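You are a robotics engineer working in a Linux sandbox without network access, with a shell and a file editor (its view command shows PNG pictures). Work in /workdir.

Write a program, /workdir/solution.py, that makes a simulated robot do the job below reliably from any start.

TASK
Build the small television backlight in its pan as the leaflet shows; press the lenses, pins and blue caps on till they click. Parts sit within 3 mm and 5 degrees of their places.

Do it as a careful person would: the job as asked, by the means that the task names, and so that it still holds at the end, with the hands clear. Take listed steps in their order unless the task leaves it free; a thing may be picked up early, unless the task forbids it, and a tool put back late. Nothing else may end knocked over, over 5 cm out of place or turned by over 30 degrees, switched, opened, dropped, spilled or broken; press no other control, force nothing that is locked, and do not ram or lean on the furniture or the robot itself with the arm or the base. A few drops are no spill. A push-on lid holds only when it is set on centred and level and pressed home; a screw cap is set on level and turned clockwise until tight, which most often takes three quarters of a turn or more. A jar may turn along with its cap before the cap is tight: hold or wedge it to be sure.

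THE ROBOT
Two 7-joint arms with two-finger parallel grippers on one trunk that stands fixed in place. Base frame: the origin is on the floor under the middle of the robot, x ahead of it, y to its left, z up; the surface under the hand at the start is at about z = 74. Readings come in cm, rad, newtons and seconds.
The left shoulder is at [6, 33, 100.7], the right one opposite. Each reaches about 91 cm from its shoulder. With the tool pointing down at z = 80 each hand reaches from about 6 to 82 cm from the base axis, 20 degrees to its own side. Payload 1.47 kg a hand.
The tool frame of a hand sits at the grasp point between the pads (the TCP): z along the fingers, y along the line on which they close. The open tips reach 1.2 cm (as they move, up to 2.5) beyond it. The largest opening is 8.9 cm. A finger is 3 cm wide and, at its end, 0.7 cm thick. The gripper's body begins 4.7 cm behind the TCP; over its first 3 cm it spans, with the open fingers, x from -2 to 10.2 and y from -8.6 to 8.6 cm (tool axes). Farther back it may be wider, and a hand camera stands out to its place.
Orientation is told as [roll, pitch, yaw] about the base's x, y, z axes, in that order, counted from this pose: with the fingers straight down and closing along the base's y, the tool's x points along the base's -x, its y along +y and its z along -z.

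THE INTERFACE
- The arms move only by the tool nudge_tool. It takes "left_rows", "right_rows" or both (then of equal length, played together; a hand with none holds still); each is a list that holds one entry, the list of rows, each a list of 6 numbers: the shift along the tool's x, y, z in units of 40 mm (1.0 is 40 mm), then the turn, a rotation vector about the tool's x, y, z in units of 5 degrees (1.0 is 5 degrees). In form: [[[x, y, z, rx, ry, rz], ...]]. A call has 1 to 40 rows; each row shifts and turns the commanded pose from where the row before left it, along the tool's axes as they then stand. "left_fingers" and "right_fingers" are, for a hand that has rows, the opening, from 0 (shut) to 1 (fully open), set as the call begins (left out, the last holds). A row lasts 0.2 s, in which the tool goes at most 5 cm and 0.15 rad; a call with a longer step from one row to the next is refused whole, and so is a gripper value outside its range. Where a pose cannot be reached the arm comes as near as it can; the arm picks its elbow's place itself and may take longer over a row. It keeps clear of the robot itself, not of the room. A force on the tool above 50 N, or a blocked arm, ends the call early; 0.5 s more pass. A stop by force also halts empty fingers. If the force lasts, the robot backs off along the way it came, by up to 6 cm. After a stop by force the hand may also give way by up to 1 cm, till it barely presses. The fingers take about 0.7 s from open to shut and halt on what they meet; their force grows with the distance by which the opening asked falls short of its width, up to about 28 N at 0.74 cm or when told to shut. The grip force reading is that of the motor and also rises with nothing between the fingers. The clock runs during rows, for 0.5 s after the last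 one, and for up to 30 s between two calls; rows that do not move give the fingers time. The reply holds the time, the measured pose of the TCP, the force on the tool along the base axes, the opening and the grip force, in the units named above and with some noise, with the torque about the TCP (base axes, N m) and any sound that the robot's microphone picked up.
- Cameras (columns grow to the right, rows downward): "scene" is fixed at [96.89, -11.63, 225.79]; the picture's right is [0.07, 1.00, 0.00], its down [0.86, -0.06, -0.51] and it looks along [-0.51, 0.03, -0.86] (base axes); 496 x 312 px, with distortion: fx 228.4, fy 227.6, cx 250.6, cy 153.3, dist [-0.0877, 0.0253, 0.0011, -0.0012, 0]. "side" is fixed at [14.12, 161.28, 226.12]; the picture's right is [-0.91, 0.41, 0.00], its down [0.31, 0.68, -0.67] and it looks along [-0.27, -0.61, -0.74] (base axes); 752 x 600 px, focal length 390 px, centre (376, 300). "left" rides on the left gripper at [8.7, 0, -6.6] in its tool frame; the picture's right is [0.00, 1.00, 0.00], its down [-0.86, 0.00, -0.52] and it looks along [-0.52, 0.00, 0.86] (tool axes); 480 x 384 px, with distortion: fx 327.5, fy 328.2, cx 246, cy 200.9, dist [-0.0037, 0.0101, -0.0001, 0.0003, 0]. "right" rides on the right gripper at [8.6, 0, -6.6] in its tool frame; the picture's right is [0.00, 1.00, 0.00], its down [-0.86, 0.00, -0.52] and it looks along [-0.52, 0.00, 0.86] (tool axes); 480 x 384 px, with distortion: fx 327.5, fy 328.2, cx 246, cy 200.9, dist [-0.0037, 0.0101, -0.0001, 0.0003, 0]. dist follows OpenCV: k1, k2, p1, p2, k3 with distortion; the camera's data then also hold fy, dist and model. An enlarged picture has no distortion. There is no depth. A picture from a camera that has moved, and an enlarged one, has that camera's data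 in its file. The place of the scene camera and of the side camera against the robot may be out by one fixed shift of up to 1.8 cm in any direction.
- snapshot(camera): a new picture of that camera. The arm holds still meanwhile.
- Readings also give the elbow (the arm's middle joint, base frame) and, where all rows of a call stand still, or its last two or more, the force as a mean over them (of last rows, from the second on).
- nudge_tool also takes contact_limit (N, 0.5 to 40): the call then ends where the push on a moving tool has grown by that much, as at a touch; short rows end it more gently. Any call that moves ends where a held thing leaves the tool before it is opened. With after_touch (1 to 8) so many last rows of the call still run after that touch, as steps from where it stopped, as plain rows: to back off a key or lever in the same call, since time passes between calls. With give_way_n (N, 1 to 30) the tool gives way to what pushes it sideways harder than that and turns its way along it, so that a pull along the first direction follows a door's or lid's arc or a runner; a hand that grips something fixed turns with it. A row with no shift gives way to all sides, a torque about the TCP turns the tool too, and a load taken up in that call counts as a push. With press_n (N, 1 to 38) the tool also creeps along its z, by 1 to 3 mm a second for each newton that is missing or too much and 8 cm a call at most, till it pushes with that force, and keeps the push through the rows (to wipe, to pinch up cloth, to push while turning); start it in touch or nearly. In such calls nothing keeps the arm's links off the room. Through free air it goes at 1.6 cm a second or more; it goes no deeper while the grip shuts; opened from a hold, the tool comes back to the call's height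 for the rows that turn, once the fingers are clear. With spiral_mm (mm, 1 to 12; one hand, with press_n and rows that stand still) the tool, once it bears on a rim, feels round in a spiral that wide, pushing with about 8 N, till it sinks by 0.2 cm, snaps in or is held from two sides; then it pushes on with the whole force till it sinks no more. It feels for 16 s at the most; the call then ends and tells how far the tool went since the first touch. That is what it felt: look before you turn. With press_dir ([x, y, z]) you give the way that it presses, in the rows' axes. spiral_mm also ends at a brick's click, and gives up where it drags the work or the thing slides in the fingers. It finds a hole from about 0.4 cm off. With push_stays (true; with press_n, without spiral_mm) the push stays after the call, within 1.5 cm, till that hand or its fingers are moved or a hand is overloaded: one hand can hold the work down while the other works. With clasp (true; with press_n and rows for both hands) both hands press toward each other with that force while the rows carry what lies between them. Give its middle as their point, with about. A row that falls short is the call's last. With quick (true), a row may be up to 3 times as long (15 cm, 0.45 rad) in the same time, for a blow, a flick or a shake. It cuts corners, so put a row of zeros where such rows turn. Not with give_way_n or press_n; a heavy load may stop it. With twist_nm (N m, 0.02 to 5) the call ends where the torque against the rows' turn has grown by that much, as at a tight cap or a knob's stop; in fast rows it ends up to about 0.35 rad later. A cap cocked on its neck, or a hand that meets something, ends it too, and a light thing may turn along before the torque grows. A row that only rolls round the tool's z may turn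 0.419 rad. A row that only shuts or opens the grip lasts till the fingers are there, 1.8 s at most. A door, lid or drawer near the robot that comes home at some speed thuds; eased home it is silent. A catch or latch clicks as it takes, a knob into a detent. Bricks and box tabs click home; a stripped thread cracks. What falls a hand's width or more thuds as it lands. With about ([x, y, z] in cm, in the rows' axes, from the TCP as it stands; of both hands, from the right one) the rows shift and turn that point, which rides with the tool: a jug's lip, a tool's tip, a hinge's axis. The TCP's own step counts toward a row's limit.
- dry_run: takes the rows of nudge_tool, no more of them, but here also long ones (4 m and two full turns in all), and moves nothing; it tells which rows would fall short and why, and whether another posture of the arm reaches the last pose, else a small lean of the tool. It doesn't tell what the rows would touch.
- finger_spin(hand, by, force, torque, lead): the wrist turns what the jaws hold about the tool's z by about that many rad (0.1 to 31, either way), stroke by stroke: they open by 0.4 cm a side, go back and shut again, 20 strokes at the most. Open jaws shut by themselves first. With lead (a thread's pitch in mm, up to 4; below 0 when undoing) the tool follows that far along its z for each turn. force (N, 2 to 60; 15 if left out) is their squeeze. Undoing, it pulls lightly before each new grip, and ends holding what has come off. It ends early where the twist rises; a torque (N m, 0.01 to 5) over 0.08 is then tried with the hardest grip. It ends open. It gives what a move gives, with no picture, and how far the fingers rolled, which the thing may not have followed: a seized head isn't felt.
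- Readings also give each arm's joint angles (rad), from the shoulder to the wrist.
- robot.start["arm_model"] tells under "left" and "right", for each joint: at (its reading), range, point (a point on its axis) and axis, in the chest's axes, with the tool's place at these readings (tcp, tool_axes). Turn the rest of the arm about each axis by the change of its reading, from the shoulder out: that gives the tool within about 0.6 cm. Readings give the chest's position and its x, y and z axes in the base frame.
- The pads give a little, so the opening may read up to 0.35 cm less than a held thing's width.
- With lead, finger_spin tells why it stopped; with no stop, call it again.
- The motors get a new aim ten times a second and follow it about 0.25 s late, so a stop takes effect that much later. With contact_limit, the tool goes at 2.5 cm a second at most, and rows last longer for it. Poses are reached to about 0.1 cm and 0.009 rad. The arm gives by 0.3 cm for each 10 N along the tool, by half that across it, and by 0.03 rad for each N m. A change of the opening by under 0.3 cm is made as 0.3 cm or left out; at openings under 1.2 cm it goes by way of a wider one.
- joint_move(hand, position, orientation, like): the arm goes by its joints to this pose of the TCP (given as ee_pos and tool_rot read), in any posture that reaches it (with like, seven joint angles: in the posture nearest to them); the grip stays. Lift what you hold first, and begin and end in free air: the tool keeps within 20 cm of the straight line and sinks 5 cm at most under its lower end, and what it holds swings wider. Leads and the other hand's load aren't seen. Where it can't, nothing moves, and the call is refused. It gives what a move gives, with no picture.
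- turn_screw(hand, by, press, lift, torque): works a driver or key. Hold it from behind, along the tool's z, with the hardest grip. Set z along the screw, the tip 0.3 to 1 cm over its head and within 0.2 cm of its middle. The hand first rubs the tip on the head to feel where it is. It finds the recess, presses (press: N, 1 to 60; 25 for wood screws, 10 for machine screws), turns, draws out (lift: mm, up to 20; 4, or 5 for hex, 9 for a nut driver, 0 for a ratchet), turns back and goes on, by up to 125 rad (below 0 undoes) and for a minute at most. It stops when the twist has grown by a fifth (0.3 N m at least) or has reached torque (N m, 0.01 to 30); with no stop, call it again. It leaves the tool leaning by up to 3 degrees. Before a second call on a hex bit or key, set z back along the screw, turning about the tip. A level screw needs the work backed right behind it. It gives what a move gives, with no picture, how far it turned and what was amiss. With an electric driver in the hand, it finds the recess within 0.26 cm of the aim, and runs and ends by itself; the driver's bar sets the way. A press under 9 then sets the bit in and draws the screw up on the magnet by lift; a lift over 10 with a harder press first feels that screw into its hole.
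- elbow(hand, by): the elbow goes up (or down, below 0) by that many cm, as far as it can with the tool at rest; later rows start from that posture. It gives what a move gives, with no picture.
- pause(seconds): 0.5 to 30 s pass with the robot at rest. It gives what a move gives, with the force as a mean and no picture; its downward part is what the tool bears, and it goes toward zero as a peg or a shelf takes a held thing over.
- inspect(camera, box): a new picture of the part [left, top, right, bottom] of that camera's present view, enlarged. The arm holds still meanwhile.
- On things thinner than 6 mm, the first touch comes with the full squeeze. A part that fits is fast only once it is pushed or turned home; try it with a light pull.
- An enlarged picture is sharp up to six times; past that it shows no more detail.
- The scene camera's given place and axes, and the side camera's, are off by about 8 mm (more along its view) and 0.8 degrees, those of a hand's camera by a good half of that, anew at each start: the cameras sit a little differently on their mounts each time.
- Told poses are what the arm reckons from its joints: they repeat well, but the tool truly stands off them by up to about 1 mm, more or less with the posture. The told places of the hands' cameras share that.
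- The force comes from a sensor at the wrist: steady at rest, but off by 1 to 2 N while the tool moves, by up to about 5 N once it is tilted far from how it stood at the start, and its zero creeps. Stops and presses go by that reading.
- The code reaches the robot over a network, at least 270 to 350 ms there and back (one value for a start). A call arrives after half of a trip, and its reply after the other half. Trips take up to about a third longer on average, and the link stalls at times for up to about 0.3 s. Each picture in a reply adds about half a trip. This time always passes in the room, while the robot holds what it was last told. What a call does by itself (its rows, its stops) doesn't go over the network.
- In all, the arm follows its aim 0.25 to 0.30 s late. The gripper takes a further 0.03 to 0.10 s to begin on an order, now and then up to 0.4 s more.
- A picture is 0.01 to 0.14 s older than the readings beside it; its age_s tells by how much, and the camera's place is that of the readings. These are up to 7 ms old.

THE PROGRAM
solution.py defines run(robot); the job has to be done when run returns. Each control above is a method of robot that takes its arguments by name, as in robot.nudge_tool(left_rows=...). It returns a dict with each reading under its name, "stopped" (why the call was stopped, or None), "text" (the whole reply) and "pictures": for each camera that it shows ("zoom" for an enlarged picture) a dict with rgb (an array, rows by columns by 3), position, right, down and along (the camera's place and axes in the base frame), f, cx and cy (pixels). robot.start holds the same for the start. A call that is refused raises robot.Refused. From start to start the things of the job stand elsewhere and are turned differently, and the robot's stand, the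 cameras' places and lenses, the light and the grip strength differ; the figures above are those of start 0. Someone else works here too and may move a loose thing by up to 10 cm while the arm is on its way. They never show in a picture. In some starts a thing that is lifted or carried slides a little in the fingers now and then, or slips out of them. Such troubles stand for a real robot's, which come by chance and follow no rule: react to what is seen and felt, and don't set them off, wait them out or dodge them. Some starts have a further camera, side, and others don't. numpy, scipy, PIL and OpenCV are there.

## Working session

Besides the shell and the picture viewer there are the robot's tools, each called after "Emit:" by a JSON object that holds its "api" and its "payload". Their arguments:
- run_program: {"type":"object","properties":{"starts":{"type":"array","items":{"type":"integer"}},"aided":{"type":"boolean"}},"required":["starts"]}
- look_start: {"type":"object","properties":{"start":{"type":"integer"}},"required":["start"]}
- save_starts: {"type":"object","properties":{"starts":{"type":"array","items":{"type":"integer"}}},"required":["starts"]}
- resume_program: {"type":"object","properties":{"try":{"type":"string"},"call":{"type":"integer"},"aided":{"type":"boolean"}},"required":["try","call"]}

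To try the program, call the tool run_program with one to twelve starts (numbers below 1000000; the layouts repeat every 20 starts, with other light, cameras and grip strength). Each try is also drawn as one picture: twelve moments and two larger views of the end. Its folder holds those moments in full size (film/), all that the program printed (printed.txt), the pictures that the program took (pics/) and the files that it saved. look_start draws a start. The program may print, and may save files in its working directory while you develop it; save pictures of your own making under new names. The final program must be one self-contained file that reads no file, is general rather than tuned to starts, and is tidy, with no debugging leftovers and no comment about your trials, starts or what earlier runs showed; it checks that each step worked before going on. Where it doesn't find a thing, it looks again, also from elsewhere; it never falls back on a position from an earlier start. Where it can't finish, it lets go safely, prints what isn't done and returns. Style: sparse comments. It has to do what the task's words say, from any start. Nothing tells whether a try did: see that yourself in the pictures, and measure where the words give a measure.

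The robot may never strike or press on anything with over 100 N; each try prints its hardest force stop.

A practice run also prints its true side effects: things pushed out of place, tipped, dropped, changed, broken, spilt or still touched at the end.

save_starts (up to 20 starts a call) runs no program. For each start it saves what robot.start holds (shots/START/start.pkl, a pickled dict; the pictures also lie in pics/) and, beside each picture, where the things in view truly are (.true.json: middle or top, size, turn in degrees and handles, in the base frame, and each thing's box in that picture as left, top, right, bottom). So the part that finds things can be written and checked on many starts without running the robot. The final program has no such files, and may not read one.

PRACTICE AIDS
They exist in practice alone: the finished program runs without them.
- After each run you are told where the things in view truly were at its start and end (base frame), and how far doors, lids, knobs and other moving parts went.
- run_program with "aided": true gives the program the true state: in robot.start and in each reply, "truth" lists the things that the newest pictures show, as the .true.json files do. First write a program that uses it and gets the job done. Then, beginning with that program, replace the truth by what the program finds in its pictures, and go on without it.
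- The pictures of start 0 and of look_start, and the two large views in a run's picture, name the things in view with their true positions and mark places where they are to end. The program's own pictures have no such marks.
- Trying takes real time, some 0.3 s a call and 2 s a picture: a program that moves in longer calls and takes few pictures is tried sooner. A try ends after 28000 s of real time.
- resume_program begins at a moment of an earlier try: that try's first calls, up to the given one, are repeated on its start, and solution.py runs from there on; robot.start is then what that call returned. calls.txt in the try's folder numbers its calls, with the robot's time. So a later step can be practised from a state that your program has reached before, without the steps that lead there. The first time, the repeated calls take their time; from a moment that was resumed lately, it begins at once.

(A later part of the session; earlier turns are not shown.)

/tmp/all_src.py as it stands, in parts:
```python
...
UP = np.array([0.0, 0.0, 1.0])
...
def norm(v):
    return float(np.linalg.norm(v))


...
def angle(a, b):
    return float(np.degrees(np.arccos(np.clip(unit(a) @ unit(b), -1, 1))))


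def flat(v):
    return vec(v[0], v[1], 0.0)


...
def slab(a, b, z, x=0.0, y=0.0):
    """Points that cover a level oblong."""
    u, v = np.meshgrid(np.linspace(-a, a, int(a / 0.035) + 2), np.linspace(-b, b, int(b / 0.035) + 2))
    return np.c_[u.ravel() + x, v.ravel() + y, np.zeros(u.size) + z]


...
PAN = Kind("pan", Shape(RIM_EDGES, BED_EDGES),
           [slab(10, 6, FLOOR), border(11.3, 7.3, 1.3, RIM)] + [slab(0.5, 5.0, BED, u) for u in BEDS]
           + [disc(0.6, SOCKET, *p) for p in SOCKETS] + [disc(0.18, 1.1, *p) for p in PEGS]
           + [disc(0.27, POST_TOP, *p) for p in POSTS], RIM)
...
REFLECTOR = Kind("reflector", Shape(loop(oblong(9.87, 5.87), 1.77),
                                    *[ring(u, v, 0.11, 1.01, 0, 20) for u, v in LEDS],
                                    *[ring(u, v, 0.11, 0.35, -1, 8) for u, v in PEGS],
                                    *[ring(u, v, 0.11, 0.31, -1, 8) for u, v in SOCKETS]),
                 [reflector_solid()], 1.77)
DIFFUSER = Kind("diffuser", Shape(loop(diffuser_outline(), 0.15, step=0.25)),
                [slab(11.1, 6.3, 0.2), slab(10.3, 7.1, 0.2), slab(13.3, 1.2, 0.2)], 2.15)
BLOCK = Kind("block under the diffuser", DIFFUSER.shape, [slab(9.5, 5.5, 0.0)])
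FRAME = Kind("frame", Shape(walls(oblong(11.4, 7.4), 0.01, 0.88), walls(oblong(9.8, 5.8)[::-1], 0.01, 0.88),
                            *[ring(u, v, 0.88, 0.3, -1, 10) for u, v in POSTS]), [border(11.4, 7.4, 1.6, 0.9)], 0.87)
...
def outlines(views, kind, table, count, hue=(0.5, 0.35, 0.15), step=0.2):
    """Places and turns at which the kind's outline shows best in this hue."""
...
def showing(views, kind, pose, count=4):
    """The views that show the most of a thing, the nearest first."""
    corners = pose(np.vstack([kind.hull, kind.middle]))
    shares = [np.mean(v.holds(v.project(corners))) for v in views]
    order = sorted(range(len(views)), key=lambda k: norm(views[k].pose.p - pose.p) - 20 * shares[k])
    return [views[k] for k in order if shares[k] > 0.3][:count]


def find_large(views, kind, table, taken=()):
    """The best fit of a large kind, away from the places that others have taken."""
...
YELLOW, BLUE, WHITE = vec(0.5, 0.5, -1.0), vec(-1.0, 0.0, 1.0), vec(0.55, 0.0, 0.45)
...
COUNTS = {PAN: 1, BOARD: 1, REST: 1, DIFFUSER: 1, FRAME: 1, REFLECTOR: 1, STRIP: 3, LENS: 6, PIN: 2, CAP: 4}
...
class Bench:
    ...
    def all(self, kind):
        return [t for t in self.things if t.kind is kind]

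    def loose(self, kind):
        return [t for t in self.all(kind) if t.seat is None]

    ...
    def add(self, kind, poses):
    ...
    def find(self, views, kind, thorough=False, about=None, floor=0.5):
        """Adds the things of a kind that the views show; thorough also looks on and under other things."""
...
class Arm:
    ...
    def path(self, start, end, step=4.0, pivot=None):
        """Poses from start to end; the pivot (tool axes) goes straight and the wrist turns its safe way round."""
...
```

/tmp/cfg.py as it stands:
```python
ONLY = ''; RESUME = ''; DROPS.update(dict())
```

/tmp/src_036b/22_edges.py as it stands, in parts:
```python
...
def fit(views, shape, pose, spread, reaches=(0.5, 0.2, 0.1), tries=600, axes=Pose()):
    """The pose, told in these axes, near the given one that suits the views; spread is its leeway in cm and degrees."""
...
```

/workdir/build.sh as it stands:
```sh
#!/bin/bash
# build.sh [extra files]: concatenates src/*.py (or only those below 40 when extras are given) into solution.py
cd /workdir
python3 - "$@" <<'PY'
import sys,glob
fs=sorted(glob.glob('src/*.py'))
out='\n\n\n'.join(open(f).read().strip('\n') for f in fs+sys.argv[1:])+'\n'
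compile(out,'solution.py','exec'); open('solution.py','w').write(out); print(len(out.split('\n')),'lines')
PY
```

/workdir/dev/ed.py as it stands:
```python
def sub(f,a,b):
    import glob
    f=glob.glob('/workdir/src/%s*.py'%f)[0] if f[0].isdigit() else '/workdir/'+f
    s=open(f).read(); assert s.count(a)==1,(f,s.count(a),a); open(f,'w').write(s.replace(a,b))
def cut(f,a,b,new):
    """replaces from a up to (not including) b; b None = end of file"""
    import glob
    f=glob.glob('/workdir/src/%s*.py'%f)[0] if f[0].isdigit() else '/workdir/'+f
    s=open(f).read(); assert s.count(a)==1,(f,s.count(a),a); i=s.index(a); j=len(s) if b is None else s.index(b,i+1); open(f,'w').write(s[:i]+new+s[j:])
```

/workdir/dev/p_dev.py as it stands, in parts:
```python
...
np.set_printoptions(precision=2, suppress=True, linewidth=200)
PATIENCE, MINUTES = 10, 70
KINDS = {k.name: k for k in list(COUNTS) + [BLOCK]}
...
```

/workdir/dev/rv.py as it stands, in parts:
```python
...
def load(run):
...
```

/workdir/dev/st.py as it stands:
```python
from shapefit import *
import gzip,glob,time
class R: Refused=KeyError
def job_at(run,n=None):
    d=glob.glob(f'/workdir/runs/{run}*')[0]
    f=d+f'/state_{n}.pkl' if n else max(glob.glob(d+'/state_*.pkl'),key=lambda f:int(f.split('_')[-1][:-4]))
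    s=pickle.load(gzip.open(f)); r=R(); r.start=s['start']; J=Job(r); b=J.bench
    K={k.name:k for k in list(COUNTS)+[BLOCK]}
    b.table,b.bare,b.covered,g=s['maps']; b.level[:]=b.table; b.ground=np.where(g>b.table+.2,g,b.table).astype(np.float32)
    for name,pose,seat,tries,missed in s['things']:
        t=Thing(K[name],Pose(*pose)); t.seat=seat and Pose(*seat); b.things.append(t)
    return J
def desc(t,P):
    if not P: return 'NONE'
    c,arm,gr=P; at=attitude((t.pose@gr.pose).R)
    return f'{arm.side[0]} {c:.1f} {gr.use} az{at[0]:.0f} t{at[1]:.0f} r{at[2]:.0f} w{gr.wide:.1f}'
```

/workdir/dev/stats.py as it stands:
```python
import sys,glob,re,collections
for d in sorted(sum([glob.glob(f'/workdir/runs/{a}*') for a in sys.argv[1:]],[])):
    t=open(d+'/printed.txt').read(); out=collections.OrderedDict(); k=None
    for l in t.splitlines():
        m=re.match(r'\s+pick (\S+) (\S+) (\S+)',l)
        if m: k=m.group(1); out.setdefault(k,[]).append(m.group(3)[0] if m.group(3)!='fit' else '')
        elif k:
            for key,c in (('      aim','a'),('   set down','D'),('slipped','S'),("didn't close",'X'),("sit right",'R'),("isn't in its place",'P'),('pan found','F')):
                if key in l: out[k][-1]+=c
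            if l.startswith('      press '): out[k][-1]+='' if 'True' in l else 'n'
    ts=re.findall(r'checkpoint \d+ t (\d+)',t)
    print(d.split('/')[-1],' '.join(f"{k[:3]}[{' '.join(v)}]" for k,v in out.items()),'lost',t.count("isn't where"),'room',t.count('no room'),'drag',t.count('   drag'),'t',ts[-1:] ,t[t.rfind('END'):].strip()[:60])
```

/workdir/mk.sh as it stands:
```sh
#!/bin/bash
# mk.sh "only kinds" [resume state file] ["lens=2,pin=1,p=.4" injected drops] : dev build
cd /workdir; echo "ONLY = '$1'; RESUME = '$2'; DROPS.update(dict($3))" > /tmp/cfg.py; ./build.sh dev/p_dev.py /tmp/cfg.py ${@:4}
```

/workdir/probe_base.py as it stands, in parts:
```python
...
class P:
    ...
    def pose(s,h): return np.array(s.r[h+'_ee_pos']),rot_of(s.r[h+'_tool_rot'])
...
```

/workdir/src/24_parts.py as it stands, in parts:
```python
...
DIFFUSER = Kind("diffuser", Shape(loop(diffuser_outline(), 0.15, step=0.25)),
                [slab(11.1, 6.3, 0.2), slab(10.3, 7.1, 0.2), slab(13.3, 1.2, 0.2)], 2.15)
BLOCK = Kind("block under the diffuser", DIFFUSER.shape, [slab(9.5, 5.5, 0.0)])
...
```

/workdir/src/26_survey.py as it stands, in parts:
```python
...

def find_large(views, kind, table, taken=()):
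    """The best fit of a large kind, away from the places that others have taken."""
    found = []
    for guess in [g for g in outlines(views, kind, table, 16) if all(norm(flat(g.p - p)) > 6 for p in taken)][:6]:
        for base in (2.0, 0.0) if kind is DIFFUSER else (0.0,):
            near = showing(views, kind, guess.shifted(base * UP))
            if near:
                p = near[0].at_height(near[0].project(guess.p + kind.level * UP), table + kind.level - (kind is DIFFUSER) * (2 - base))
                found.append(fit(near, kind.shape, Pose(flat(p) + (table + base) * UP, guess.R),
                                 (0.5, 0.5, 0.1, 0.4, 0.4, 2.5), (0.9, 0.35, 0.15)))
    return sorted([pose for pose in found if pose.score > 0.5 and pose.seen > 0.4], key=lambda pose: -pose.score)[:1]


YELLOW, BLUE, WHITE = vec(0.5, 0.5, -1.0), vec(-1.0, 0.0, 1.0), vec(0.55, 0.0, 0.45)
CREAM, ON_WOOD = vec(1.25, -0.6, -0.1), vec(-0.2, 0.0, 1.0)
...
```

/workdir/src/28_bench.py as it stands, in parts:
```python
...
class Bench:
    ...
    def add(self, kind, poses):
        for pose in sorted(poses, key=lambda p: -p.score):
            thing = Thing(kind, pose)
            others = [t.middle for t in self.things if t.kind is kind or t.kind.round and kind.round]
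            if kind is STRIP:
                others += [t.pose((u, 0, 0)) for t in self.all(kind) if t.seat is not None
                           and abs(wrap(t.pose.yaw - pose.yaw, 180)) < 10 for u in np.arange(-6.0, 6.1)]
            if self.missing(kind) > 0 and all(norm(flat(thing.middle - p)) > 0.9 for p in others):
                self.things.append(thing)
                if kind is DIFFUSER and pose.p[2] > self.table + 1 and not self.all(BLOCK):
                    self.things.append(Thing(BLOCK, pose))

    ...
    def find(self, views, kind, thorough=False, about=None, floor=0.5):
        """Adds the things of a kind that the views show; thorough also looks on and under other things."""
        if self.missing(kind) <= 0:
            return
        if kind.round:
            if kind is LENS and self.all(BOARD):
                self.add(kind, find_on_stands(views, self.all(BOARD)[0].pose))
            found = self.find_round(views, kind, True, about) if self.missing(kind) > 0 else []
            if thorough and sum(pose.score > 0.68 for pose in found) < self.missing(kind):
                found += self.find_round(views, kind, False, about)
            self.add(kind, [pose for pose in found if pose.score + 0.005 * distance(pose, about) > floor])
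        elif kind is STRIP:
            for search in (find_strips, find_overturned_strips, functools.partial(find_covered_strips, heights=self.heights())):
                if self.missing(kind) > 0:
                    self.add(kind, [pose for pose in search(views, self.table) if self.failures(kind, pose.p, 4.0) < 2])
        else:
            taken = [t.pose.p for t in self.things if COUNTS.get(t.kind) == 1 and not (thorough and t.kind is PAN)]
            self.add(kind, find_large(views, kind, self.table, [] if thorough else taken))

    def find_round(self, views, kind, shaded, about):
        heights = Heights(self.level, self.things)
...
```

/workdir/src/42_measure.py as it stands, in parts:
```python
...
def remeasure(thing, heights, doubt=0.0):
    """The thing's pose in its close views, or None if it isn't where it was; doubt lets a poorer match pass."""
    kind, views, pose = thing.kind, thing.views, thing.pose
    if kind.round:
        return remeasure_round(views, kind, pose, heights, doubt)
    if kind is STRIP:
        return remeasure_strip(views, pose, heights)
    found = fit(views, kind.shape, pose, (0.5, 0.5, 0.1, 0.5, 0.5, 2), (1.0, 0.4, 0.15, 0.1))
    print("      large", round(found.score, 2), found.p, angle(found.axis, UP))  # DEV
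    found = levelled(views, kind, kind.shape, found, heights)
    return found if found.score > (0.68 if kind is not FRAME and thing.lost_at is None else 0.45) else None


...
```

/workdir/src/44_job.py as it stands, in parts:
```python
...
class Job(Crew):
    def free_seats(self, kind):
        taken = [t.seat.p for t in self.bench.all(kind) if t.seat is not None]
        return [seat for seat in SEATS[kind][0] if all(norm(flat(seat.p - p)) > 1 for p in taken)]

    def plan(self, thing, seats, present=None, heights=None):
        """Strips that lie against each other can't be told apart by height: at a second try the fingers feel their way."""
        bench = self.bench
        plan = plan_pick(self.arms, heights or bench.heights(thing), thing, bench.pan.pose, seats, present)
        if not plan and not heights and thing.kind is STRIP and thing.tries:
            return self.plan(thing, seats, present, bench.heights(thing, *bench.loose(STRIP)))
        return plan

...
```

```bash
cd /workdir && python3 - <<'E'
import sys; sys.path.insert(0,'dev')
from ed import *
cut('26','def find_large(','YELLOW, BLUE','''def find_large(views, kind, table, taken=(), bases=(0.0,), tilt=0.4):
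    """The best fit of a large kind that lies about so high and so tilted, away from the places that others have taken."""
    found = []
    for base in bases:
        for guess in [g for g in outlines(views, kind, table + base, 16) if all(norm(flat(g.p - p)) > 6 for p in taken)][:6]:
            near = showing(views, kind, guess)
            if near:
                found.append(fit(near, kind.shape, guess, (0.5, 0.5, 0.1 + 0.08 * tilt, tilt, tilt, 2.5), (0.9,) * (1 + (tilt > 1)) + (0.35, 0.15)))
    found = [pose for pose in found if pose.score > 0.5 + 0.02 * tilt and pose.seen > 0.4 and pose.p[2] > table - 0.5]
    return sorted(found, key=lambda pose: -pose.score)[:1]


''')
sub('24','slab(13.3, 1.2, 0.2)], 2.15)','slab(13.3, 1.2, 0.2)], 0.15)')
sub('28','''        else:
            taken = [t.pose.p for t in self.things if COUNTS.get(t.kind) == 1 and not (thorough and t.kind is PAN)]
            self.add(kind, find_large(views, kind, self.table, [] if thorough else taken))
''','''        elif thorough:
            self.add(kind, find_large(views, kind, self.table, [], (0.0, 1.0, 2.0, 3.0, 4.0), 5.0))
        else:
            taken = [t.pose.p for t in self.things if COUNTS.get(t.kind) == 1]
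            self.add(kind, find_large(views, kind, self.table, taken, (2.0, 0.0) if kind is DIFFUSER else (0.0,)))
''')
sub('28','''                if kind is DIFFUSER and pose.p[2] > self.table + 1 and not self.all(BLOCK):''','''                if kind is DIFFUSER and pose.p[2] > self.table + 1 and kind not in self.last_seen and not self.all(BLOCK):''')
sub('42','''    found = fit(views, kind.shape, pose, (0.5, 0.5, 0.1, 0.5, 0.5, 2), (1.0, 0.4, 0.15, 0.1))
''','''    leeway = (0.5, 0.5, 0.1, 0.5, 0.5, 2) if thing.lost_at is None else (0.5, 0.5, 0.3, 3, 3, 2)
    found = fit(views, kind.shape, pose, leeway, (1.0, 0.4, 0.15, 0.1))
''')
E
grep -n "\.level\b" src/*.py | grep -v "bench.level\|self.level" ; sed -n 100,186p src/22_edges.py
cd dev; cat > a.py <<'E'
from st import *; from rv import *
V=load('039_start148'); J=job_at('039_start148',513); b=J.bench
for ks in (range(114,117),range(117,127)):
    t=time.time(); F=find_large([V[k] for k in ks],REFLECTOR,74.,[],(0,1,2,3,4),5.0); print([(f.p,f(REFLECTOR.middle),f.score,angle(f.axis,UP),f.yaw) for f in F],time.time()-t)
b.find([V[k] for k in range(114,117)],REFLECTOR,True); t=b.loose(REFLECTOR)[0]; print(desc(t,J.plan(t,J.free_seats(REFLECTOR))))
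for K in (FRAME,DIFFUSER):
    t=time.time(); F=find_large([V[k] for k in range(117,127)],K,74.,[],(0,1,2,3,4),5.0); print([(f.p,f.score,angle(f.axis,UP),f.yaw) for f in F],time.time()-t)
    F=find_large([V[k] for k in range(114,117)],K,74.,[],(0,1,2,3,4),5.0); print([(f.p,f.score,angle(f.axis,UP),f.yaw) for f in F],time.time()-t)
E
OMP_NUM_THREADS=1 python3 a.py
```

```text
src/26_survey.py:23:    z = table + kind.level
src/26_survey.py:143:        guess = guess.shifted(STRIP.level * UP)
src/26_survey.py:167:            p = near[0].at_height(near[0].project(guess.p + STRIP.level * UP), table + z + 0.2) - 0.2 * UP
        slopes = {k: np.stack([traces[k].shift(s[k][1]) for s in nudged], 1) / (1e-3 * spread[free]) for k in used}
        step, widths = np.zeros(len(free)), (0.5, 0.35, 0.25, 0.25)
        prior = 1 / spread[free] ** 2
        if tries and level < max(1, len(reaches) - 1):
            moves = np.vstack([slopes[k] / (0.6 * reach * traces[k].scale) for k in used])
            scatter = np.linalg.cholesky(np.linalg.inv(moves.T @ moves * len(free) / len(moves) + np.diag(prior)))
            best = step[:, None]
            for shrink in (1.0, 0.5, 0.25):
                trials = np.hstack([best, np.repeat(best, tries // best.shape[1], 1)])
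                trials[:, best.shape[1]:] += shrink * scatter @ rng.normal(size=trials[:, best.shape[1]:].shape)
                votes = sum(traces[k].votes(slopes[k] @ trials, max(1.0, (0.07 + 0.1 * shrink) * reach * traces[k].scale))
                            for k in used)
                best = trials[:, np.argsort(-votes * np.exp(-0.01 * prior @ (x[free, None] + trials) ** 2))[:6]]
            step, widths = best[:, 0], (0.2, 0.15, 0.12)
        for width in widths:
            info = np.diag(prior)
            pull = -info @ (x[free] + step)
            for k in used:
                t, slope = traces[k], slopes[k]
                miss, weight = t.nearest(slope @ step, max(0.8, width * reach * t.scale))
                weight = weight / max(0.7, 0.02 * t.scale, 0.1 * reach * t.scale) ** 2
                info += slope.T @ (slope * weight[:, None])
                pull += slope.T @ (weight * miss)
            step = step + np.linalg.solve(info, pull)
        x[free] += step
    return x, [Trace(view, rel, shape, 0.12) for view, rel, shape in scene(x)]


def support(traces):
    """The share of the edge samples in view that lie on an edge: of all, and of those that run the worst three of six ways."""
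    seen = [t for t in traces if t.count]
    if not seen:
        return 0.0, 0.0
    hits = np.concatenate([t.nearest(np.zeros(t.count), max(0.9, 0.035 * t.scale))[1] for t in seen])
    ways = np.floor(np.concatenate([np.arctan2(t.normal[:, 1], t.normal[:, 0]) for t in seen]) * 6 / np.pi).astype(int) % 6
    shares = (np.bincount(ways, hits, 6) + 0.5) / (np.bincount(ways, minlength=6) + 2)
    return float(hits.mean()), float(np.sort(shares)[:3].mean())


def fit(views, shape, pose, spread, reaches=(0.5, 0.2, 0.1), tries=600, axes=Pose()):
    """The pose, told in these axes, near the given one that suits the views; spread is its leeway in cm and degrees."""
    spread = np.r_[spread[:3], np.radians(spread[3:])]
    eyes = [v.pose.inv() @ axes for v in views]
    x, traces = align(lambda x: [(v, e @ pose.stepped(x), shape) for v, e in zip(views, eyes)], spread, reaches, tries)
    found = pose.stepped(x)
    found.score, found.all_round = support(traces)
    found.seen = max([t.count / max(t.total, 1) for t in traces], default=0.0)
    return found


class Revolved:
    """A round part; its profile lists (radius, height) from the bottom up. Of a plain one only the outline counts."""

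    def __init__(self, profile, plain):
        self.r, self.z = np.array(profile, float).T
        self.steps = np.arange(-2.19 if plain else 0.03, 2.2, 0.06)
        self.rows = np.vstack([ring(0, 0, z, r, 0, max(10, int(56 * r))) for r, z in profile])

    def inside(self, points):
        z = points[..., 2]
        limit = np.interp(z, self.z + 1e-4 * np.arange(len(self.z)), self.r) - 0.012
        return (np.hypot(points[..., 0], points[..., 1]) < limit) & (z > self.z[0] + 0.01) & (z < self.z[-1] - 0.01)

    def edges(self, eye):
        rows = [self.rows]
        for r0, r1, z0, z1 in zip(self.r, self.r[1:], self.z, self.z[1:]):
            if z1 - z0 < 0.14:
                continue
            c = (r0 + (r1 - r0) / (z1 - z0) * (eye[2] - z0)) / (np.hypot(eye[0], eye[1]) + 1e-6)
            for a in np.arctan2(eye[1], eye[0]) + np.arccos(c) * vec(-1, 1) if abs(c) < 1 else ():
                out = vec(np.cos(a), np.sin(a), 0)
                rows.append(line(r0 * out + z0 * UP, r1 * out + z1 * UP, 0, step=0.1))
        rows = np.vstack(rows)
        ahead = rows[:, None, :3] + unit(eye - rows[:, :3])[:, None] * self.steps[:, None]
        return rows[~self.inside(ahead).any(1)]


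class Clear(Revolved):
    """A round part that shows rings (radius, height, side) through itself: some from above, others from below."""

    def __init__(self, profile, above, below):
        super().__init__(profile, True)
        self.above, self.below = [np.vstack([ring(0, 0, z, r, side, 32) for r, z, side in rings]) for rings in (above, below)]

    def edges(self, eye):
        rise = unit(eye)[2]
        return np.vstack([super().edges(eye)] + [rings for rings, way in ((self.above, 1), (self.below, -1)) if way * rise > 0.4])
[(array([ 74.74 , -20.881,  76.258]), array([ 74.739, -20.939,  77.146]), 0.9249222405450515, 3.747152038079687, 89.60031826606946)] 4.673207759857178
[(array([ 74.741, -20.878,  76.27 ]), array([ 74.739, -20.942,  77.158]), 0.9236878462680413, 4.142689167014089, 89.64865179400104)] 4.9505836963653564
r 3.4 fit az90 t4 r-26 w1.4
[(array([ 61.654, -45.84 ,  73.945]), 0.788225747593517, 0.09941866611418242, -0.13644632520020825)] 5.054218530654907
[] 9.763909578323364
[(array([ 83.685, -53.009,  75.968]), 0.9761862484913849, 0.12236275300771025, 96.07945105442668)] 4.551508665084839
[] 8.983006715774536
```

```bash
cd /workdir && python3 - <<'E'
import sys; sys.path.insert(0,'dev')
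from ed import *
sub('26','''    found = [pose for pose in found if pose.score > 0.5 + 0.02 * tilt and pose.seen > 0.4 and pose.p[2] > table - 0.5]
''','''    found = [pose for pose in found if pose.score > (0.72 if tilt > 1 else 0.5) and pose.seen > 0.4 and pose.p[2] > table - 0.5]
''')
sub('28','''        elif thorough:
            self.add(kind, find_large(views, kind, self.table, [], (0.0, 1.0, 2.0, 3.0, 4.0), 5.0))
        else:
            taken = [t.pose.p for t in self.things if COUNTS.get(t.kind) == 1]
            self.add(kind, find_large(views, kind, self.table, taken, (2.0, 0.0) if kind is DIFFUSER else (0.0,)))
''','''        else:
            taken = [t.pose.p for t in self.things if COUNTS.get(t.kind) == 1 and (t.kind is PAN or not thorough)]
            found = find_large(views, kind, self.table, taken, (2.0, 0.0) if kind is DIFFUSER else (0.0,))
            self.add(kind, found + find_large(views, kind, self.table, [], range(5 * thorough), 5.0))
''')
E
cd dev; cat > a.py <<'E'
from st import *; from rv import *
for run,ks in (('039_start142',(134,135,148)),('039_start151',(4,5,6))):
  V=load(run)
  for K in (FRAME,DIFFUSER,REFLECTOR):
    t=time.time(); F=find_large([V[k] for k in ks],K,74.,[],(2,3),5.0); print(K.name,[(f.p,f.score,angle(f.axis,UP),f.yaw) for f in F],time.time()-t)
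E
OMP_NUM_THREADS=1 python3 a.py; cat /tmp/t_pin.log | cut -c1-150 | tail -14
```

```text
frame [] 1.632911205291748
diffuser [] 1.4267148971557617
reflector [(array([69.481, -5.91 , 74.767]), 0.739715926784488, 0.41608187528175367, 90.00717293941754)] 1.724135160446167
frame [] 1.3575255870819092
diffuser [] 1.2855541706085205
reflector [(array([71.242, 16.916, 74.034]), 0.94648083469135, 0.1253998731104444, -1.7165928613378014)] 1.371581792831421
26 [([67.0, -13.0, 74.6], 0.84), ([64.6, -11.9, 74.6], 0.8)] old [[67.0, -13.0, 74.5], [64.6, -11.9, 74.6]] 7
27 [([46.7, -14.3, 74.6], 0.79), ([70.2, 2.4, 74.8], 0.78)] old [[46.8, -14.3, 74.6], [70.2, 2.4, 74.8]] 6
28 [([75.7, 18.6, 74.6], 0.82), ([70.5, 11.9, 74.6], 0.79)] old [[75.7, 18.6, 74.6], [70.5, 11.9, 74.6]] 8
29 [([66.7, -0.2, 74.6], 0.78), ([56.4, 10.4, 75.4], 0.72)] old [[66.7, -0.2, 74.6], [56.4, 10.4, 75.4]] 6
30 [([76.7, 4.9, 74.7], 0.79), ([50.7, 13.2, 74.7], 0.77)] old [[76.7, 4.9, 74.7], [50.7, 13.2, 74.7]] 6
31 [([81.5, -4.4, 74.4], 0.82), ([41.3, 5.1, 74.6], 0.8)] old [[81.5, -4.4, 74.4], [41.3, 5.1, 74.6]] 4
32 [([72.6, 9.0, 74.6], 0.79), ([46.8, 16.1, 74.5], 0.79)] old [[46.8, 16.1, 74.5], [72.6, 9.0, 74.6]] 7
33 [([69.4, 15.3, 74.8], 0.76), ([72.4, 22.0, 74.7], 0.67)] old [[69.4, 15.3, 74.8], [72.4, 22.0, 74.7]] 6
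34 [([50.4, 19.3, 74.6], 0.8), ([53.5, 8.3, 74.6], 0.78)] old [[50.4, 19.3, 74.6], [53.5, 8.3, 74.6]] 8
35 [([69.3, 10.2, 74.9], 0.81), ([46.0, 6.4, 74.5], 0.79)] old [[69.4, 10.2, 74.7], [46.0, 6.4, 74.5]] 6
36 [([46.7, -6.9, 74.9], 0.8), ([48.0, 5.3, 75.0], 0.78)] old [[46.7, -6.9, 74.9], [48.0, 5.3, 75.0]] 4
37 [([43.3, 10.8, 74.7], 0.75), ([65.6, 9.1, 74.7], 0.72)] old [[43.3, 10.8, 74.7], [65.6, 9.1, 74.8]] 5
38 [([47.7, 30.7, 74.5], 0.68), ([54.2, 4.2, 75.3], 0.59)] old [[47.7, 30.7, 74.4], [54.2, 4.2, 75.3]] 7
39 [([52.0, -15.1, 74.6], 0.8), ([40.9, -11.8, 74.7], 0.69)] old [[52.0, -15.1, 74.6], [40.9, -11.8, 74.7]] 3
```

```bash
cd /workdir && for s in 156 140; do echo == $s; grep -v "^ *(pic" runs/039_start$s/printed.txt | awk '/pick diffuser/{p=1} /pick cap/{if(p&&n++>=0)exit} p{print}' | cut -c1-170; done;  grep -v "^ *(pic" runs/039_start156/printed.txt | awk '/pick frame/{p=1} p{print}' | grep -B14 -A28 -m1 "press False" | cut -c1-170
```

```text
== 156
   pick diffuser right fit 1.9 [ 77.6 -32.3  78.1] [80. -0.  0.]
      short 0.01 False width 2.40 [0.9 0.9 0.3]
      hold firm 0.61 [0.   0.08 0.  ] 0.47 loose 0.78 [-0.12  0.17  0.06] [-0.48 -0.68  0.32]
      hold firm 0.77 [ 0.22 -0.15  0.  ] 1.25 loose 0.86 [ 0.17 -0.16 -0.03] [ 0.6   0.12 -0.61]
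      pan 0.70 [-0.23  0.07  0.09] -0.22 0.05
      aim [91.  0.  0.] [0.06 0.   0.03] [-0.11 -0.19 -0.03]
      sway 1.48 [ 1.1  0.2 -0.3]
      down 0.15 [ 0.5 -0.4  0.7]
      lit 0
      seated 0.90 pan 1.00 [[-0.01, 0.06, 0.19], [0.07, 0.06, 0.2], [-0.01, -0.1, 0.32], [0.07, -0.1, 0.32]]
## checkpoint 512 t 1094 done 13
      large 0.78 [ 56.63 -43.44  74.08] 0.38762657509073517
      level 0.73 [ 56.62 -43.44  74.  ]
   pick frame right fit 0.5 [ 63.2 -48.   76.7] [-90.  -0.   0.]
      short 0.01 False width 1.60 [ 0.7  0.8 -0.1]
      hold firm 0.78 [-0.01 -0.11  0.  ] -0.0 loose 0.78 [ 0.01 -0.1  -0.13] [0.3  0.5  0.04]
      hold firm 0.69 [ 0.03 -0.01  0.  ] 0.22 loose 0.77 [0.12 0.09 0.58] [ 1.93 -1.78 -0.46]
      pan 0.67 [-0.2  -0.11  0.  ] 0.0 0.0
      aim [92. -0. -0.] [-0.04 -0.04 -0.  ] [-0.3   0.28  0.12]
      sway 1.7 [1.1 1.  0.5]
      down 1.7 [0.4 1.3 0.7]
      hold firm 0.74 [-0.03  0.02  0.  ] -0.23 loose 0.77 [-0.05 -0.01 -0.18] [0.15 0.26 0.28]
      pan found 0.78 [0.14 0.15 0.23] 92.09259602546767
      hold firm 0.71 [ 0.01 -0.01  0.  ] -0.05 loose 0.74 [0.1  0.19 0.64] [ 1.4  -1.14 -0.13]
      pan 0.71 [-0.14 -0.   -0.  ] 0.0 0.0
      aim [92. -0. -0.] [ 0.04  0.03 -0.01] [0.11 0.18 0.  ]
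      sway 1.68 [1.2 1.2 0.9]
      down 1.2 [ 2.   0.8 -0.9]
      hold firm 0.67 [-0.02  0.06  0.  ] -0.19 loose 0.79 [-0.02 -0.04 -0.09] [ 0.45 -1.12  0.02]
      pan found 0.80 [0.16 0.02 0.28] 92.16414655550597
      hold firm 0.72 [ 0. -0.  0.] 0.02 loose 0.73 [ 0.01 -0.01  0.04] [-0.39 -0.21 -0.08]
      pan 0.82 [-0.16 -0.03 -0.  ] 0.0 0.0
      aim [92.  1. -1.] [ 0.03 -0.01 -0.01] [-0.2  -0.08 -0.03]
      sway 1.55 [1.5 0.2 0.5]
      down -0.04 [1.3 0.4 0.3]
      lit 0
      seated 0.85 pan 1.00 [[-0.01, -0.13, 0.2], [0.01, -0.13, 0.21], [-0.01, -0.15, 0.1], [0.01, -0.15, 0.11]]
## checkpoint 562 t 1192 done 14
      round 0.77 179 0.76 [ 82.88 -12.31  74.43] [ 82.88 -12.3   74.59]
== 140
   pick diffuser right fit 1.1 [ 74.8 -32.   77.9] [89. -0.  0.]
      short 0.10 False width 2.41 [1.6 0.3 1.3]
      hold firm 0.67 [ 0.01 -0.01  0.  ] -0.03 loose 0.81 [-0.13  0.14  0.2 ] [-0.29 -1.    0.72]
      hold firm 0.72 [-0.17  0.14  0.  ] 0.99 loose 0.80 [-0.12  0.11 -0.14] [ 0.55  0.84 -0.38]
      pan 0.65 [-0.01 -0.01 -0.02] 0.12 0.02
      aim [-91.   1.   1.] [ 0.   -0.02  0.01] [ 0.21  0.39 -0.16]
      sway 1.42 [-0.6  2.5 -0.9]
      down 0.13 [0.7 0.5 0.1]
      lit 0
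      seated 0.85 pan 1.00 [[-0.02, -0.17, 0.08], [-0.11, -0.17, 0.0], [-0.02, 0.01, 0.25], [-0.11, 0.01, 0.17]]
## checkpoint 452 t 890 done 13
      large 0.81 [ 55.14 -43.99  73.95] 0.09661312849921377
      level 0.77 [ 55.14 -43.99  74.  ]
   pick frame right fit 0.4 [ 61.5 -48.8  76.7] [-93.  -0.   0.]
      short -0.01 False width 1.58 [ 0.9  0.3 -0.6]
      hold firm 0.78 [-0.    0.07  0.  ] 0.11 loose 0.80 [ 0.    0.09 -0.15] [ 0.05  0.37 -0.09]
      hold firm 0.76 [ 0.04 -0.03  0.  ] 0.24 loose 0.82 [-0.02 -0.01 -0.57] [1.35 2.86 0.06]
      pan 0.83 [0.05 0.16 0.05] 0.0 0.0
      aim [89.  0.  0.] [-0.01 -0.04 -0.03] [-0.12 -0.11 -0.18]
      sway 1.62 [-1.8 -3.   0.6]
      down 1.43 [-1.7 -2.8  0.3]
      hold firm 0.77 [-0.02 -0.02  0.  ] -0.13 loose 0.87 [-0.08  0.01 -0.56] [0.74 3.01 0.42]
      pan found 0.77 [-0.06  0.12  0.2 ] 88.23699384035923
      hold firm 0.78 [ 0.03 -0.05  0.  ] 0.23 loose 0.82 [ 0.06 -0.01  0.22] [ 0.14 -0.72 -0.38]
      pan 0.81 [-0.06 -0.18  0.23] 0.0 0.0
      aim [88. -3. -1.] [0.01 0.03 0.03] [-0.07  0.33 -0.16]
      sway 1.27 [ 0.5  0.9 -0.5]
      down 0.05 [0.  1.  1.9]
      lit 0
      seated 0.87 pan 1.00 [[0.15, -0.01, 0.08], [0.15, -0.01, 0.06], [0.15, -0.02, 0.05], [0.15, -0.02, 0.04]]
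## checkpoint 484 t 957 done 14
      round 0.74 1 0.73 [ 81.47 -12.51  74.47] [ 81.48 -12.51  74.52]
         (nudge_tool 604: ['heard: snap'])
      pressed [ 7.   0.1 19.8] [ 75.14 -26.66  80.95]
      press True [-0.11 -0.11 -0.01]
## checkpoint 607 t 1262 done 16
      untangle [-0.99  0.76  0.95  1.27  2.47 -1.15 -2.85]
      round 0.78 179 0.79 [81.87  0.88 74.49] [81.87  0.88 74.54]
   pick cap left fit 3.0 [81.5  1.1 77.1] [-28.  39.   0.]
      short 0.00 False width 1.27 [0.3 0.2 1.5]
      hold firm 0.69 [ 0.11 -0.09  0.  ] 0.0 loose 0.77 [ 0.05 -0.01 -0.49] [-0.03 -1.82 -0.29]
      hold firm 0.65 [0.09 0.06 0.  ] 0.0 loose 0.64 [-0.05  0.22  0.02] [  0.15 -11.26  -0.03]
      pan 0.72 [-0.07  0.14 -0.01] -0.47 0.02
      aim [-49.  39.   0.] [ 0.02  0.01 -0.06] [0.09 0.08 0.14]
      down 0.6
      pressed [ 2.1 -4.5 18. ] [ 61.51 -26.25  80.99]
      press False [-0.16  0.1   0.04]
      circled 0.18
      pressed [ 3.5 -5.  19.9] [ 61.55 -26.25  80.94]
      press False [-0.14  0.08 -0.01]
      hold firm 0.50 [ 0.03 -0.01  0.  ] 0.0 loose 0.57 [-0.13  0.17  0.04] [  0.32 -13.36   0.67]
      hold firm 0.53 [ 0.06 -0.06  0.  ] 0.0 loose 0.64 [ 0.15 -0.15  0.15] [ 0.8  12.25  0.11]
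      pan 0.74 [-0.03  0.11 -0.04] -0.65 0.04
      aim [-49.  39.   0.] [ 0.01  0.03 -0.06] [ 0.06 -0.07 -0.41]
      down 0.11
      pressed [ 3.7 -5.8 20.3] [ 61.36 -26.09  80.79]
      press False [-0.09  0.01 -0.13]
      circled -0.02
      pressed [ 0.4 -2.  21.8] [ 61.32 -26.02  80.79]
      press False [-0.09  0.05 -0.13]
         (nudge_tool 654: ['heard: snap'])
      pressed [ 4.  -3.2 21.5] [ 61.55 -26.16  81.88]
      tamp True [0.   0.05 0.18]
## checkpoint 656 t 1359 done 17
      round 0.77 180 0.78 [81.75  4.6  74.36] [81.77  4.59 74.57]
   pick cap left fit 3.0 [81.3  4.6 77.1] [ 1. 39.  0.]
      short -0.04 False width 1.27 [0.4 0.2 1.2]
      hold firm 0.67 [ 0.1  -0.01  0.  ] 0.0 loose 0.70 [-0.13  0.   -0.23] [  0.35 -10.08   0.71]
      hold firm 0.79 [ 0. -0.  0.] 0.0 loose 0.83 [-0.05  0.02  0.1 ] [ 0.32 -4.42  1.01]
      pan 0.71 [-0.15  0.05  0.08] -0.05 0.12
      aim [-8. 39.  0.] [0.   0.01 0.12] [ 0.43  0.17 -0.04]
      down 0.11
         (nudge_tool 673: ['heard: snap'])
      pressed [ 2.6 -1.1 25.4] [60.83 -5.37 80.8 ]
      press True [ 0.05 -0.08 -0.2 ]
```

```bash
cd /workdir && for r in 027 031 032 036 039; do python3 dev/stats.py $r; done | cut -c1-190 | grep -v "^$" > /tmp/all.txt; python3 - <<'E'
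import re,collections
c=collections.Counter(); n=collections.Counter()
for l in open('/tmp/all.txt'):
    for k,s in re.findall(r'(\w\w\w)\[([^\]\']*)\]',l):
        for w in s.split():
            n[k]+=1; c[k]+='S' in w
print({k:(c[k],n[k]) for k in n})
E
grep -v "END {}" /tmp/all.txt | cut -c1-170; grep -c "END {}" /tmp/all.txt
```

```text
{'str': (33, 246), 'fra': (1, 43), 'len': (28, 350), 'ref': (1, 40), 'pin': (4, 212), 'dif': (10, 43), 'cap': (6, 132)}
027_start63 str[X a X X X X S D a tD a] fra[D] len[a a S a S a sX a] lost 14 room 2 drag 1 t ['1461'] END {'lens': 1, 'reflector': 1, 'pin': 2, 'diffuser': 1, 'fr
027_start65 str[a S a a] len[S a S S S a a a a sX tD Fannann S sX sX] lost 2 room 5 drag 1 t ['1169'] END {'lens': 1, 'reflector': 1, 'pin': 2, 'diffuser': 1, 'fr
027_start69 str[a a S] lost 3 room 6 drag 1 t ['597'] END {'strip': 1, 'lens': 6, 'reflector': 1, 'pin': 2, 'diffu
027_start71 str[a D a a] len[a a a S a a sX sX] lost 8 room 0 drag 0 t ['1002'] END {'lens': 1, 'reflector': 1, 'pin': 2, 'diffuser': 1, 'fr
027_start73 str[S a a a] len[a a a S a a] lost 10 room 0 drag 0 t ['1020'] END {'lens': 1, 'reflector': 1, 'pin': 2, 'diffuser': 1, 'fr
027_start76 str[D S a a] lost 0 room 13 drag 1 t ['371'] END {'strip': 1, 'lens': 6, 'reflector': 1, 'pin': 2, 'diffu
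027_start82 str[a a a] len[a S annann a a a sX] lost 4 room 7 drag 5 t ['1070'] END {'lens': 1, 'reflector': 1, 'pin': 2, 'diffuser': 1, 'fr
027_start83 str[X S sD tD a tD a sD tD a] fra[D] len[a a a annann S S a sD] lost 5 room 5 drag 4 t ['1548'] END {'lens': 1, 'reflector': 1, 'pin': 2, 'diffuser': 1, 'fr
027_start89 str[a a S tD S S a] len[S a annan a a a tDS] lost 12 room 3 drag 2 t ['1439'] END {'lens': 1, 'reflector': 1, 'pin': 2, 'diffuser': 1, 'fr
027_start96 str[a a a] len[annD a a a annann a a] ref[a] pin[tDS tD tD a a] dif[aa] fra[aFa] cap[a S tX a a S] lost 6 room 3 drag 0 t ['1512'] END {'cap': 1}
031_start101 str[D a a a] len[a a a a a a] ref[a] pin[tD tD a a] cap[D] dif[aa] lost 1 room 0 drag 0 t ['765'] 
031_start103 str[a S a a] fra[D] len[a S a a a a a] ref[a] pin[tD] lost 1 room 1 drag 0 t ['768'] 
031_start104 str[a a sX sX] lost 1 room 0 drag 0 t ['347'] END {'strip': 1, 'lens': 6, 'reflector': 1, 'pin': 2, 'diffu
031_start106 str[a a a] len[a a a a a a] ref[a] pin[tD a sD tD tD tD a] dif[a] lost 0 room 0 drag 0 t ['808'] 
031_start109 str[a X a a] fra[D] len[a a S a a a sD tD a] ref[a] pin[sD tD] lost 9 room 3 drag 2 t ['2305'] END {'pin': 2, 'diffuser': 1, 'frame': 1, 'cap': 4}
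031_start111 str[a a aS S a] len[a a a S a a tD tD a] ref[a] pin[sD tD a sD sD sD sD sD sD sD sD sD sD] lost 0 room 0 drag 0 t ['1154'] END {'pin': 1, 'diffuser': 1, 'fra
032_start113 str[a S a] lost 0 room 11 drag 1 t ['296'] END {'strip': 1, 'lens': 6, 'reflector': 1, 'pin': 2, 'diffu
032_start116 str[D S a a] lost 0 room 10 drag 0 t ['452'] END {'strip': 1, 'lens': 6, 'reflector': 1, 'pin': 2, 'diffu
032_start124 str[a a sD a] len[a a a a a a] ref[a] pin[sD tD a] lost 0 room 0 drag 0 t ['770'] END {'pin': 1, 'diffuser': 1, 'frame': 1, 'cap': 4}
036_start122 str[a a S D tD a] len[a an an a a a] ref[a] pin[tD a sD tD a] dif[a] fra[a] cap[a annD a annann a annann] lost 2 room 3 drag 3 t ['1660'] END {'cap': 1}
036_start125 str[a a a] fra[D] len[a a a a a a] ref[a] pin[sD tD a tD sD a] dif[a] lost 1 room 1 drag 0 t ['823'] 
036_start126 str[a a S sD tD a] len[a a a a a a] ref[a] pin[sD tD tD a a] lost 0 room 0 drag 0 t ['786'] 
036_start127 str[a S a a] len[a a a a a a] ref[a] pin[tD a tD a] lost 0 room 0 drag 0 t ['739'] 
036_start130 str[a X a tD  S a] fra[D D] len[a annann annann a annann a annann annann annann annann annann sD annann annann tD] lost 2 room 2 drag 0 t ['1742'] END {'lens
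036_start131 str[a a a] len[a a a a a a] ref[a] pin[sD tD an tD sa] dif[D S S S S S S S S S] lost 1 room 0 drag 0 t ['1102'] END {'diffuser': 1, 'frame': 1, 'cap': 4}
036_start133 str[a S aS a a] len[a a a a a a] ref[a] pin[tDS tD an t] lost 0 room 0 drag 0 t ['732'] 
036_start134 str[a a a] fra[D] len[a a a a a a] ref[a] pin[tD annannannannD D sD tD annannannannD a tX] lost 8 room 1 drag 0 t ['2265'] END {'pin': 1, 'diffuser': 1, 'fra
036_start136 str[aa a a] len[annann a a annann a] lost 1 room 3 drag 3 t ['680'] 
039_start142 str[a a X S sX sD tD a] len[a a a a a a] ref[a] pin[tD anna sX] lost 7 room 5 drag 2 t ['2285'] END {'pin': 1, 'diffuser': 1, 'frame': 1, 'cap': 4}
039_start148 str[sD SF a S a S sX a] fra[D] len[a a a annann a S a] ref[S] lost 1 room 2 drag 0 t ['920'] END {'reflector': 1, 'pin': 2, 'diffuser': 1, 'frame': 1, 'c
039_start151 str[a X X] lost 3 room 5 drag 3 t ['369'] END {'strip': 2, 'lens': 6, 'reflector': 1, 'pin': 2, 'diffu
24
```

```bash
cd /workdir && sed -i 's/^PATIENCE, MINUTES = 10, 70/PATIENCE, MINUTES = 12, 48/' dev/p_dev.py && cp -r src /tmp/src_040 && ./mk.sh ""
```

```text
2742 lines
```

Emit:
{"api": "run_program", "payload": {"starts": [144,146,149,150,153,155,158,159,162,171], "aided": true}}

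```text
start 144: the program ran to its end; ended at 1252 s after 640 calls; force stops 0; side effects: none; picture: runs/040_start144/film.png
truly, at the start (base frame, cm): small backlight pan middle [71.3, -10.1, 76.3], turned -85.0 degrees; short light strip middle [66.7, 21.6, 75.6], turned 145.0 degrees; short light strip middle [59.9, -37.2, 74.7], turned 133.0 degrees; short light strip middle [52.7, -24.2, 74.6], turned 96.0 degrees; small white reflector middle [71.8, 17.5, 74.9], turned -87.0 degrees; small diffuser middle [81.3, -36.9, 76.1], turned -89.0 degrees; black panel frame middle [57.9, -42.4, 74.4], turned -78.0 degrees; round lens middle [53.6, 24.5, 75.8], turned -90.0 degrees; round lens middle [53.6, 20.5, 75.8], turned -90.0 degrees; round lens middle [53.6, 16.5, 75.8], turned -90.0 degrees; round lens middle [58.6, 24.5, 75.8], turned -90.0 degrees; round lens middle [58.6, 20.5, 75.8], turned -90.0 degrees; round lens middle [58.6, 16.5, 75.8], turned -90.0 degrees; support pin middle [84.6, -1.6, 74.5], turned -90.0 degrees; support pin middle [48.8, 6.7, 74.5], turned 113.0 degrees; blue push cap middle [84.0, 13.6, 74.6], turned 170.0 degrees
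truly, at the end (base frame, cm): small backlight pan middle [71.3, -10.0, 76.3], turned -86.0 degrees; short light strip middle [70.8, -3.7, 74.9], turned 94.0 degrees; short light strip middle [71.3, -10.0, 74.9], turned 94.0 degrees; small white reflector middle [71.4, -10.1, 75.7], turned -85.0 degrees; small diffuser middle [71.4, -10.0, 76.9], turned -86.0 degrees; black panel frame middle [71.3, -10.0, 77.4], turned 94.0 degrees; blue push cap middle [65.5, -21.1, 78.5], turned 136.0 degrees; blue push cap middle [78.7, -20.1, 78.5], turned -120.0 degrees; silver tuner middle [56.6, -63.1, 74.8], turned -90.0 degrees; white tray middle [64.6, 57.5, 75.2], turned -90.0 degrees; black loudspeaker middle [65.6, -62.5, 74.9], turned -92.0 degrees; orange lens pack middle [74.6, -62.5, 75.0], turned -95.0 degrees; white spares box inner wall middle [67.1, -73.7, 74.1], turned to 0.0 degrees (shut 90.0, open 0.0); white spares box right front ear middle [56.0, -79.1, 74.1], turned to -0.0 degrees (shut 90.0, open 0.0); white spares box wall top middle [67.1, -76.4, 74.1], turned to -0.0 degrees (shut 90.0, open 0.0); white spares box front wall middle [67.1, -79.2, 74.1], turned to -0.0 degrees (shut 90.0, open 0.0)
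truly, parts that move: white spares box inner wall turns from 90 (shut) to 0 (open) degrees: 0 at the start, 0 to 0 on the way, 0 at the end; white spares box right front ear turns from 90 (shut) to 0 (open) degrees: -0 at the start, -0 to -0 on the way, -0 at the end; white spares box wall top turns from 90 (shut) to 0 (open) degrees: -0 at the start, -0 to -0 on the way, -0 at the end; white spares box front wall turns from 90 (shut) to 0 (open) degrees: -0 at the start, -0 to -0 on the way, -0 at the end
                                                                                                                                                                                                                                                                                                                                                                                                                                                                                                                                                                                                                                                                                                                                                                                                                                                                                                                                                                                                                                                                                                                                                                                                                                                                                                                                                                                                                                                                                                                                                                                                                                                                                                                                                                                                                                                                                                                                                              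                                                                                                                                                                                                                                                                                                                                                                                                                                                                                                                                                                                                                               END {}

start 146: the program ran to its end; ended at 993 s after 516 calls; force stops 0; side effects: none; picture: runs/040_start146/film.png
truly, at the start (base frame, cm): small backlight pan middle [69.5, -27.1, 76.3], turned 92.0 degrees; short light strip middle [50.6, -16.8, 74.6], turned -107.0 degrees; short light strip middle [76.4, -5.6, 75.9], turned -45.0 degrees; short light strip middle [47.5, -37.9, 74.2], turned -171.0 degrees; small white reflector middle [73.2, 3.2, 74.9], turned -95.0 degrees; small diffuser middle [74.6, -54.5, 76.1], turned -90.0 degrees; black panel frame middle [57.0, -59.2, 74.4], turned -75.0 degrees; round lens middle [53.6, 9.5, 75.8], turned -90.0 degrees; round lens middle [53.6, 5.5, 75.8], turned -90.0 degrees; round lens middle [53.6, 1.5, 75.8], turned -90.0 degrees; round lens middle [58.6, 9.5, 75.8], turned -90.0 degrees; round lens middle [58.6, 5.5, 75.8], turned -90.0 degrees; round lens middle [58.6, 1.5, 75.8], turned -90.0 degrees; support pin middle [67.1, -13.0, 74.5], turned -114.0 degrees; support pin middle [64.7, -12.0, 74.5], turned 168.0 degrees; blue push cap middle [47.8, -7.8, 74.6], turned -58.0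 degrees
truly, at the end (base frame, cm): small backlight pan middle [69.4, -27.2, 76.3], turned 92.0 degrees; short light strip middle [69.4, -27.2, 74.9], turned -88.0 degrees; short light strip middle [69.5, -33.6, 74.9], turned -88.0 degrees; short light strip middle [69.3, -20.8, 74.9], turned -88.0 degrees; small white reflector middle [69.4, -27.2, 75.7], turned -89.0 degrees; small diffuser middle [69.5, -27.1, 76.9], turned -88.0 degrees; black panel frame middle [69.3, -27.2, 77.4], turned 92.0 degrees; blue push cap middle [62.5, -16.7, 78.5], turned -72.0 degrees; blue push cap middle [63.1, -37.9, 78.5], turned -118.0 degrees; white tray middle [64.6, 42.5, 75.2], turned -90.0 degrees; silver tuner middle [56.6, -78.1, 74.8], turned -90.0 degrees; plate rest middle [74.6, -54.5, 75.0], turned -90.0 degrees; black loudspeaker middle [65.6, -77.5, 74.9], turned -92.0 degrees; orange lens pack middle [74.6, -77.5, 75.0], turned -95.0 degrees; strip rest middle [53.6, -26.5, 74.8], turned -92.0 degrees; white spares box inner wall middle [67.1, -88.7, 74.1], turned to 0.0 degrees (shut 90.0, open 0.0)
truly, parts that move: white spares box inner wall turns from 90 (shut) to 0 (open) degrees: 0 at the start, 0 to 0 on the way, 0 at the end; white spares box right front ear turns from 90 (shut) to 0 (open) degrees: -0 at the start, -0 to -0 on the way, -0 at the end
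                                                                                                                                                                                                                                                                                                                                                                                                                                                                                                                                                                                                                                                                                                                                                                                                                                                                                                                                                                                                                                                                                                                                                                                                                                                                                                                                                                                                                                                                                                                                                                                                                                                                                                                                                                                                                                                                                                                                                                                                                                                                                                                                                                                                                                                                                                                                                                                                                                                                                                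                                                                                             END {}

start 149: the program ran to its end; ended at 1125 s after 587 calls; force stops 0; side effects: none; picture: runs/040_start149/film.png
truly, at the start (base frame, cm): small backlight pan middle [69.6, -13.2, 76.3], turned -92.0 degrees; short light strip middle [50.0, 2.5, 74.8], turned -108.0 degrees; short light strip middle [56.7, -40.8, 74.2], turned 111.0 degrees; short light strip middle [55.6, -37.2, 74.2], turned 136.0 degrees; small white reflector middle [75.8, 13.8, 74.9], turned -101.0 degrees; small diffuser middle [74.7, -40.1, 76.1], turned -95.0 degrees; black panel frame middle [56.4, -43.2, 74.5], turned -95.0 degrees; round lens middle [53.6, 24.5, 75.8], turned -90.0 degrees; round lens middle [53.6, 20.5, 75.8], turned -90.0 degrees; round lens middle [53.6, 16.5, 75.8], turned -90.0 degrees; round lens middle [58.6, 24.5, 75.8], turned -90.0 degrees; round lens middle [58.6, 20.5, 75.8], turned -90.0 degrees; round lens middle [58.6, 16.5, 75.8], turned -90.0 degrees; support pin middle [66.7, -0.2, 74.5], turned -88.0 degrees; support pin middle [56.4, 10.4, 75.3], turned -88.0 degrees; blue push cap middle [81.2, -3.8, 74.6], turned 101.0 degrees
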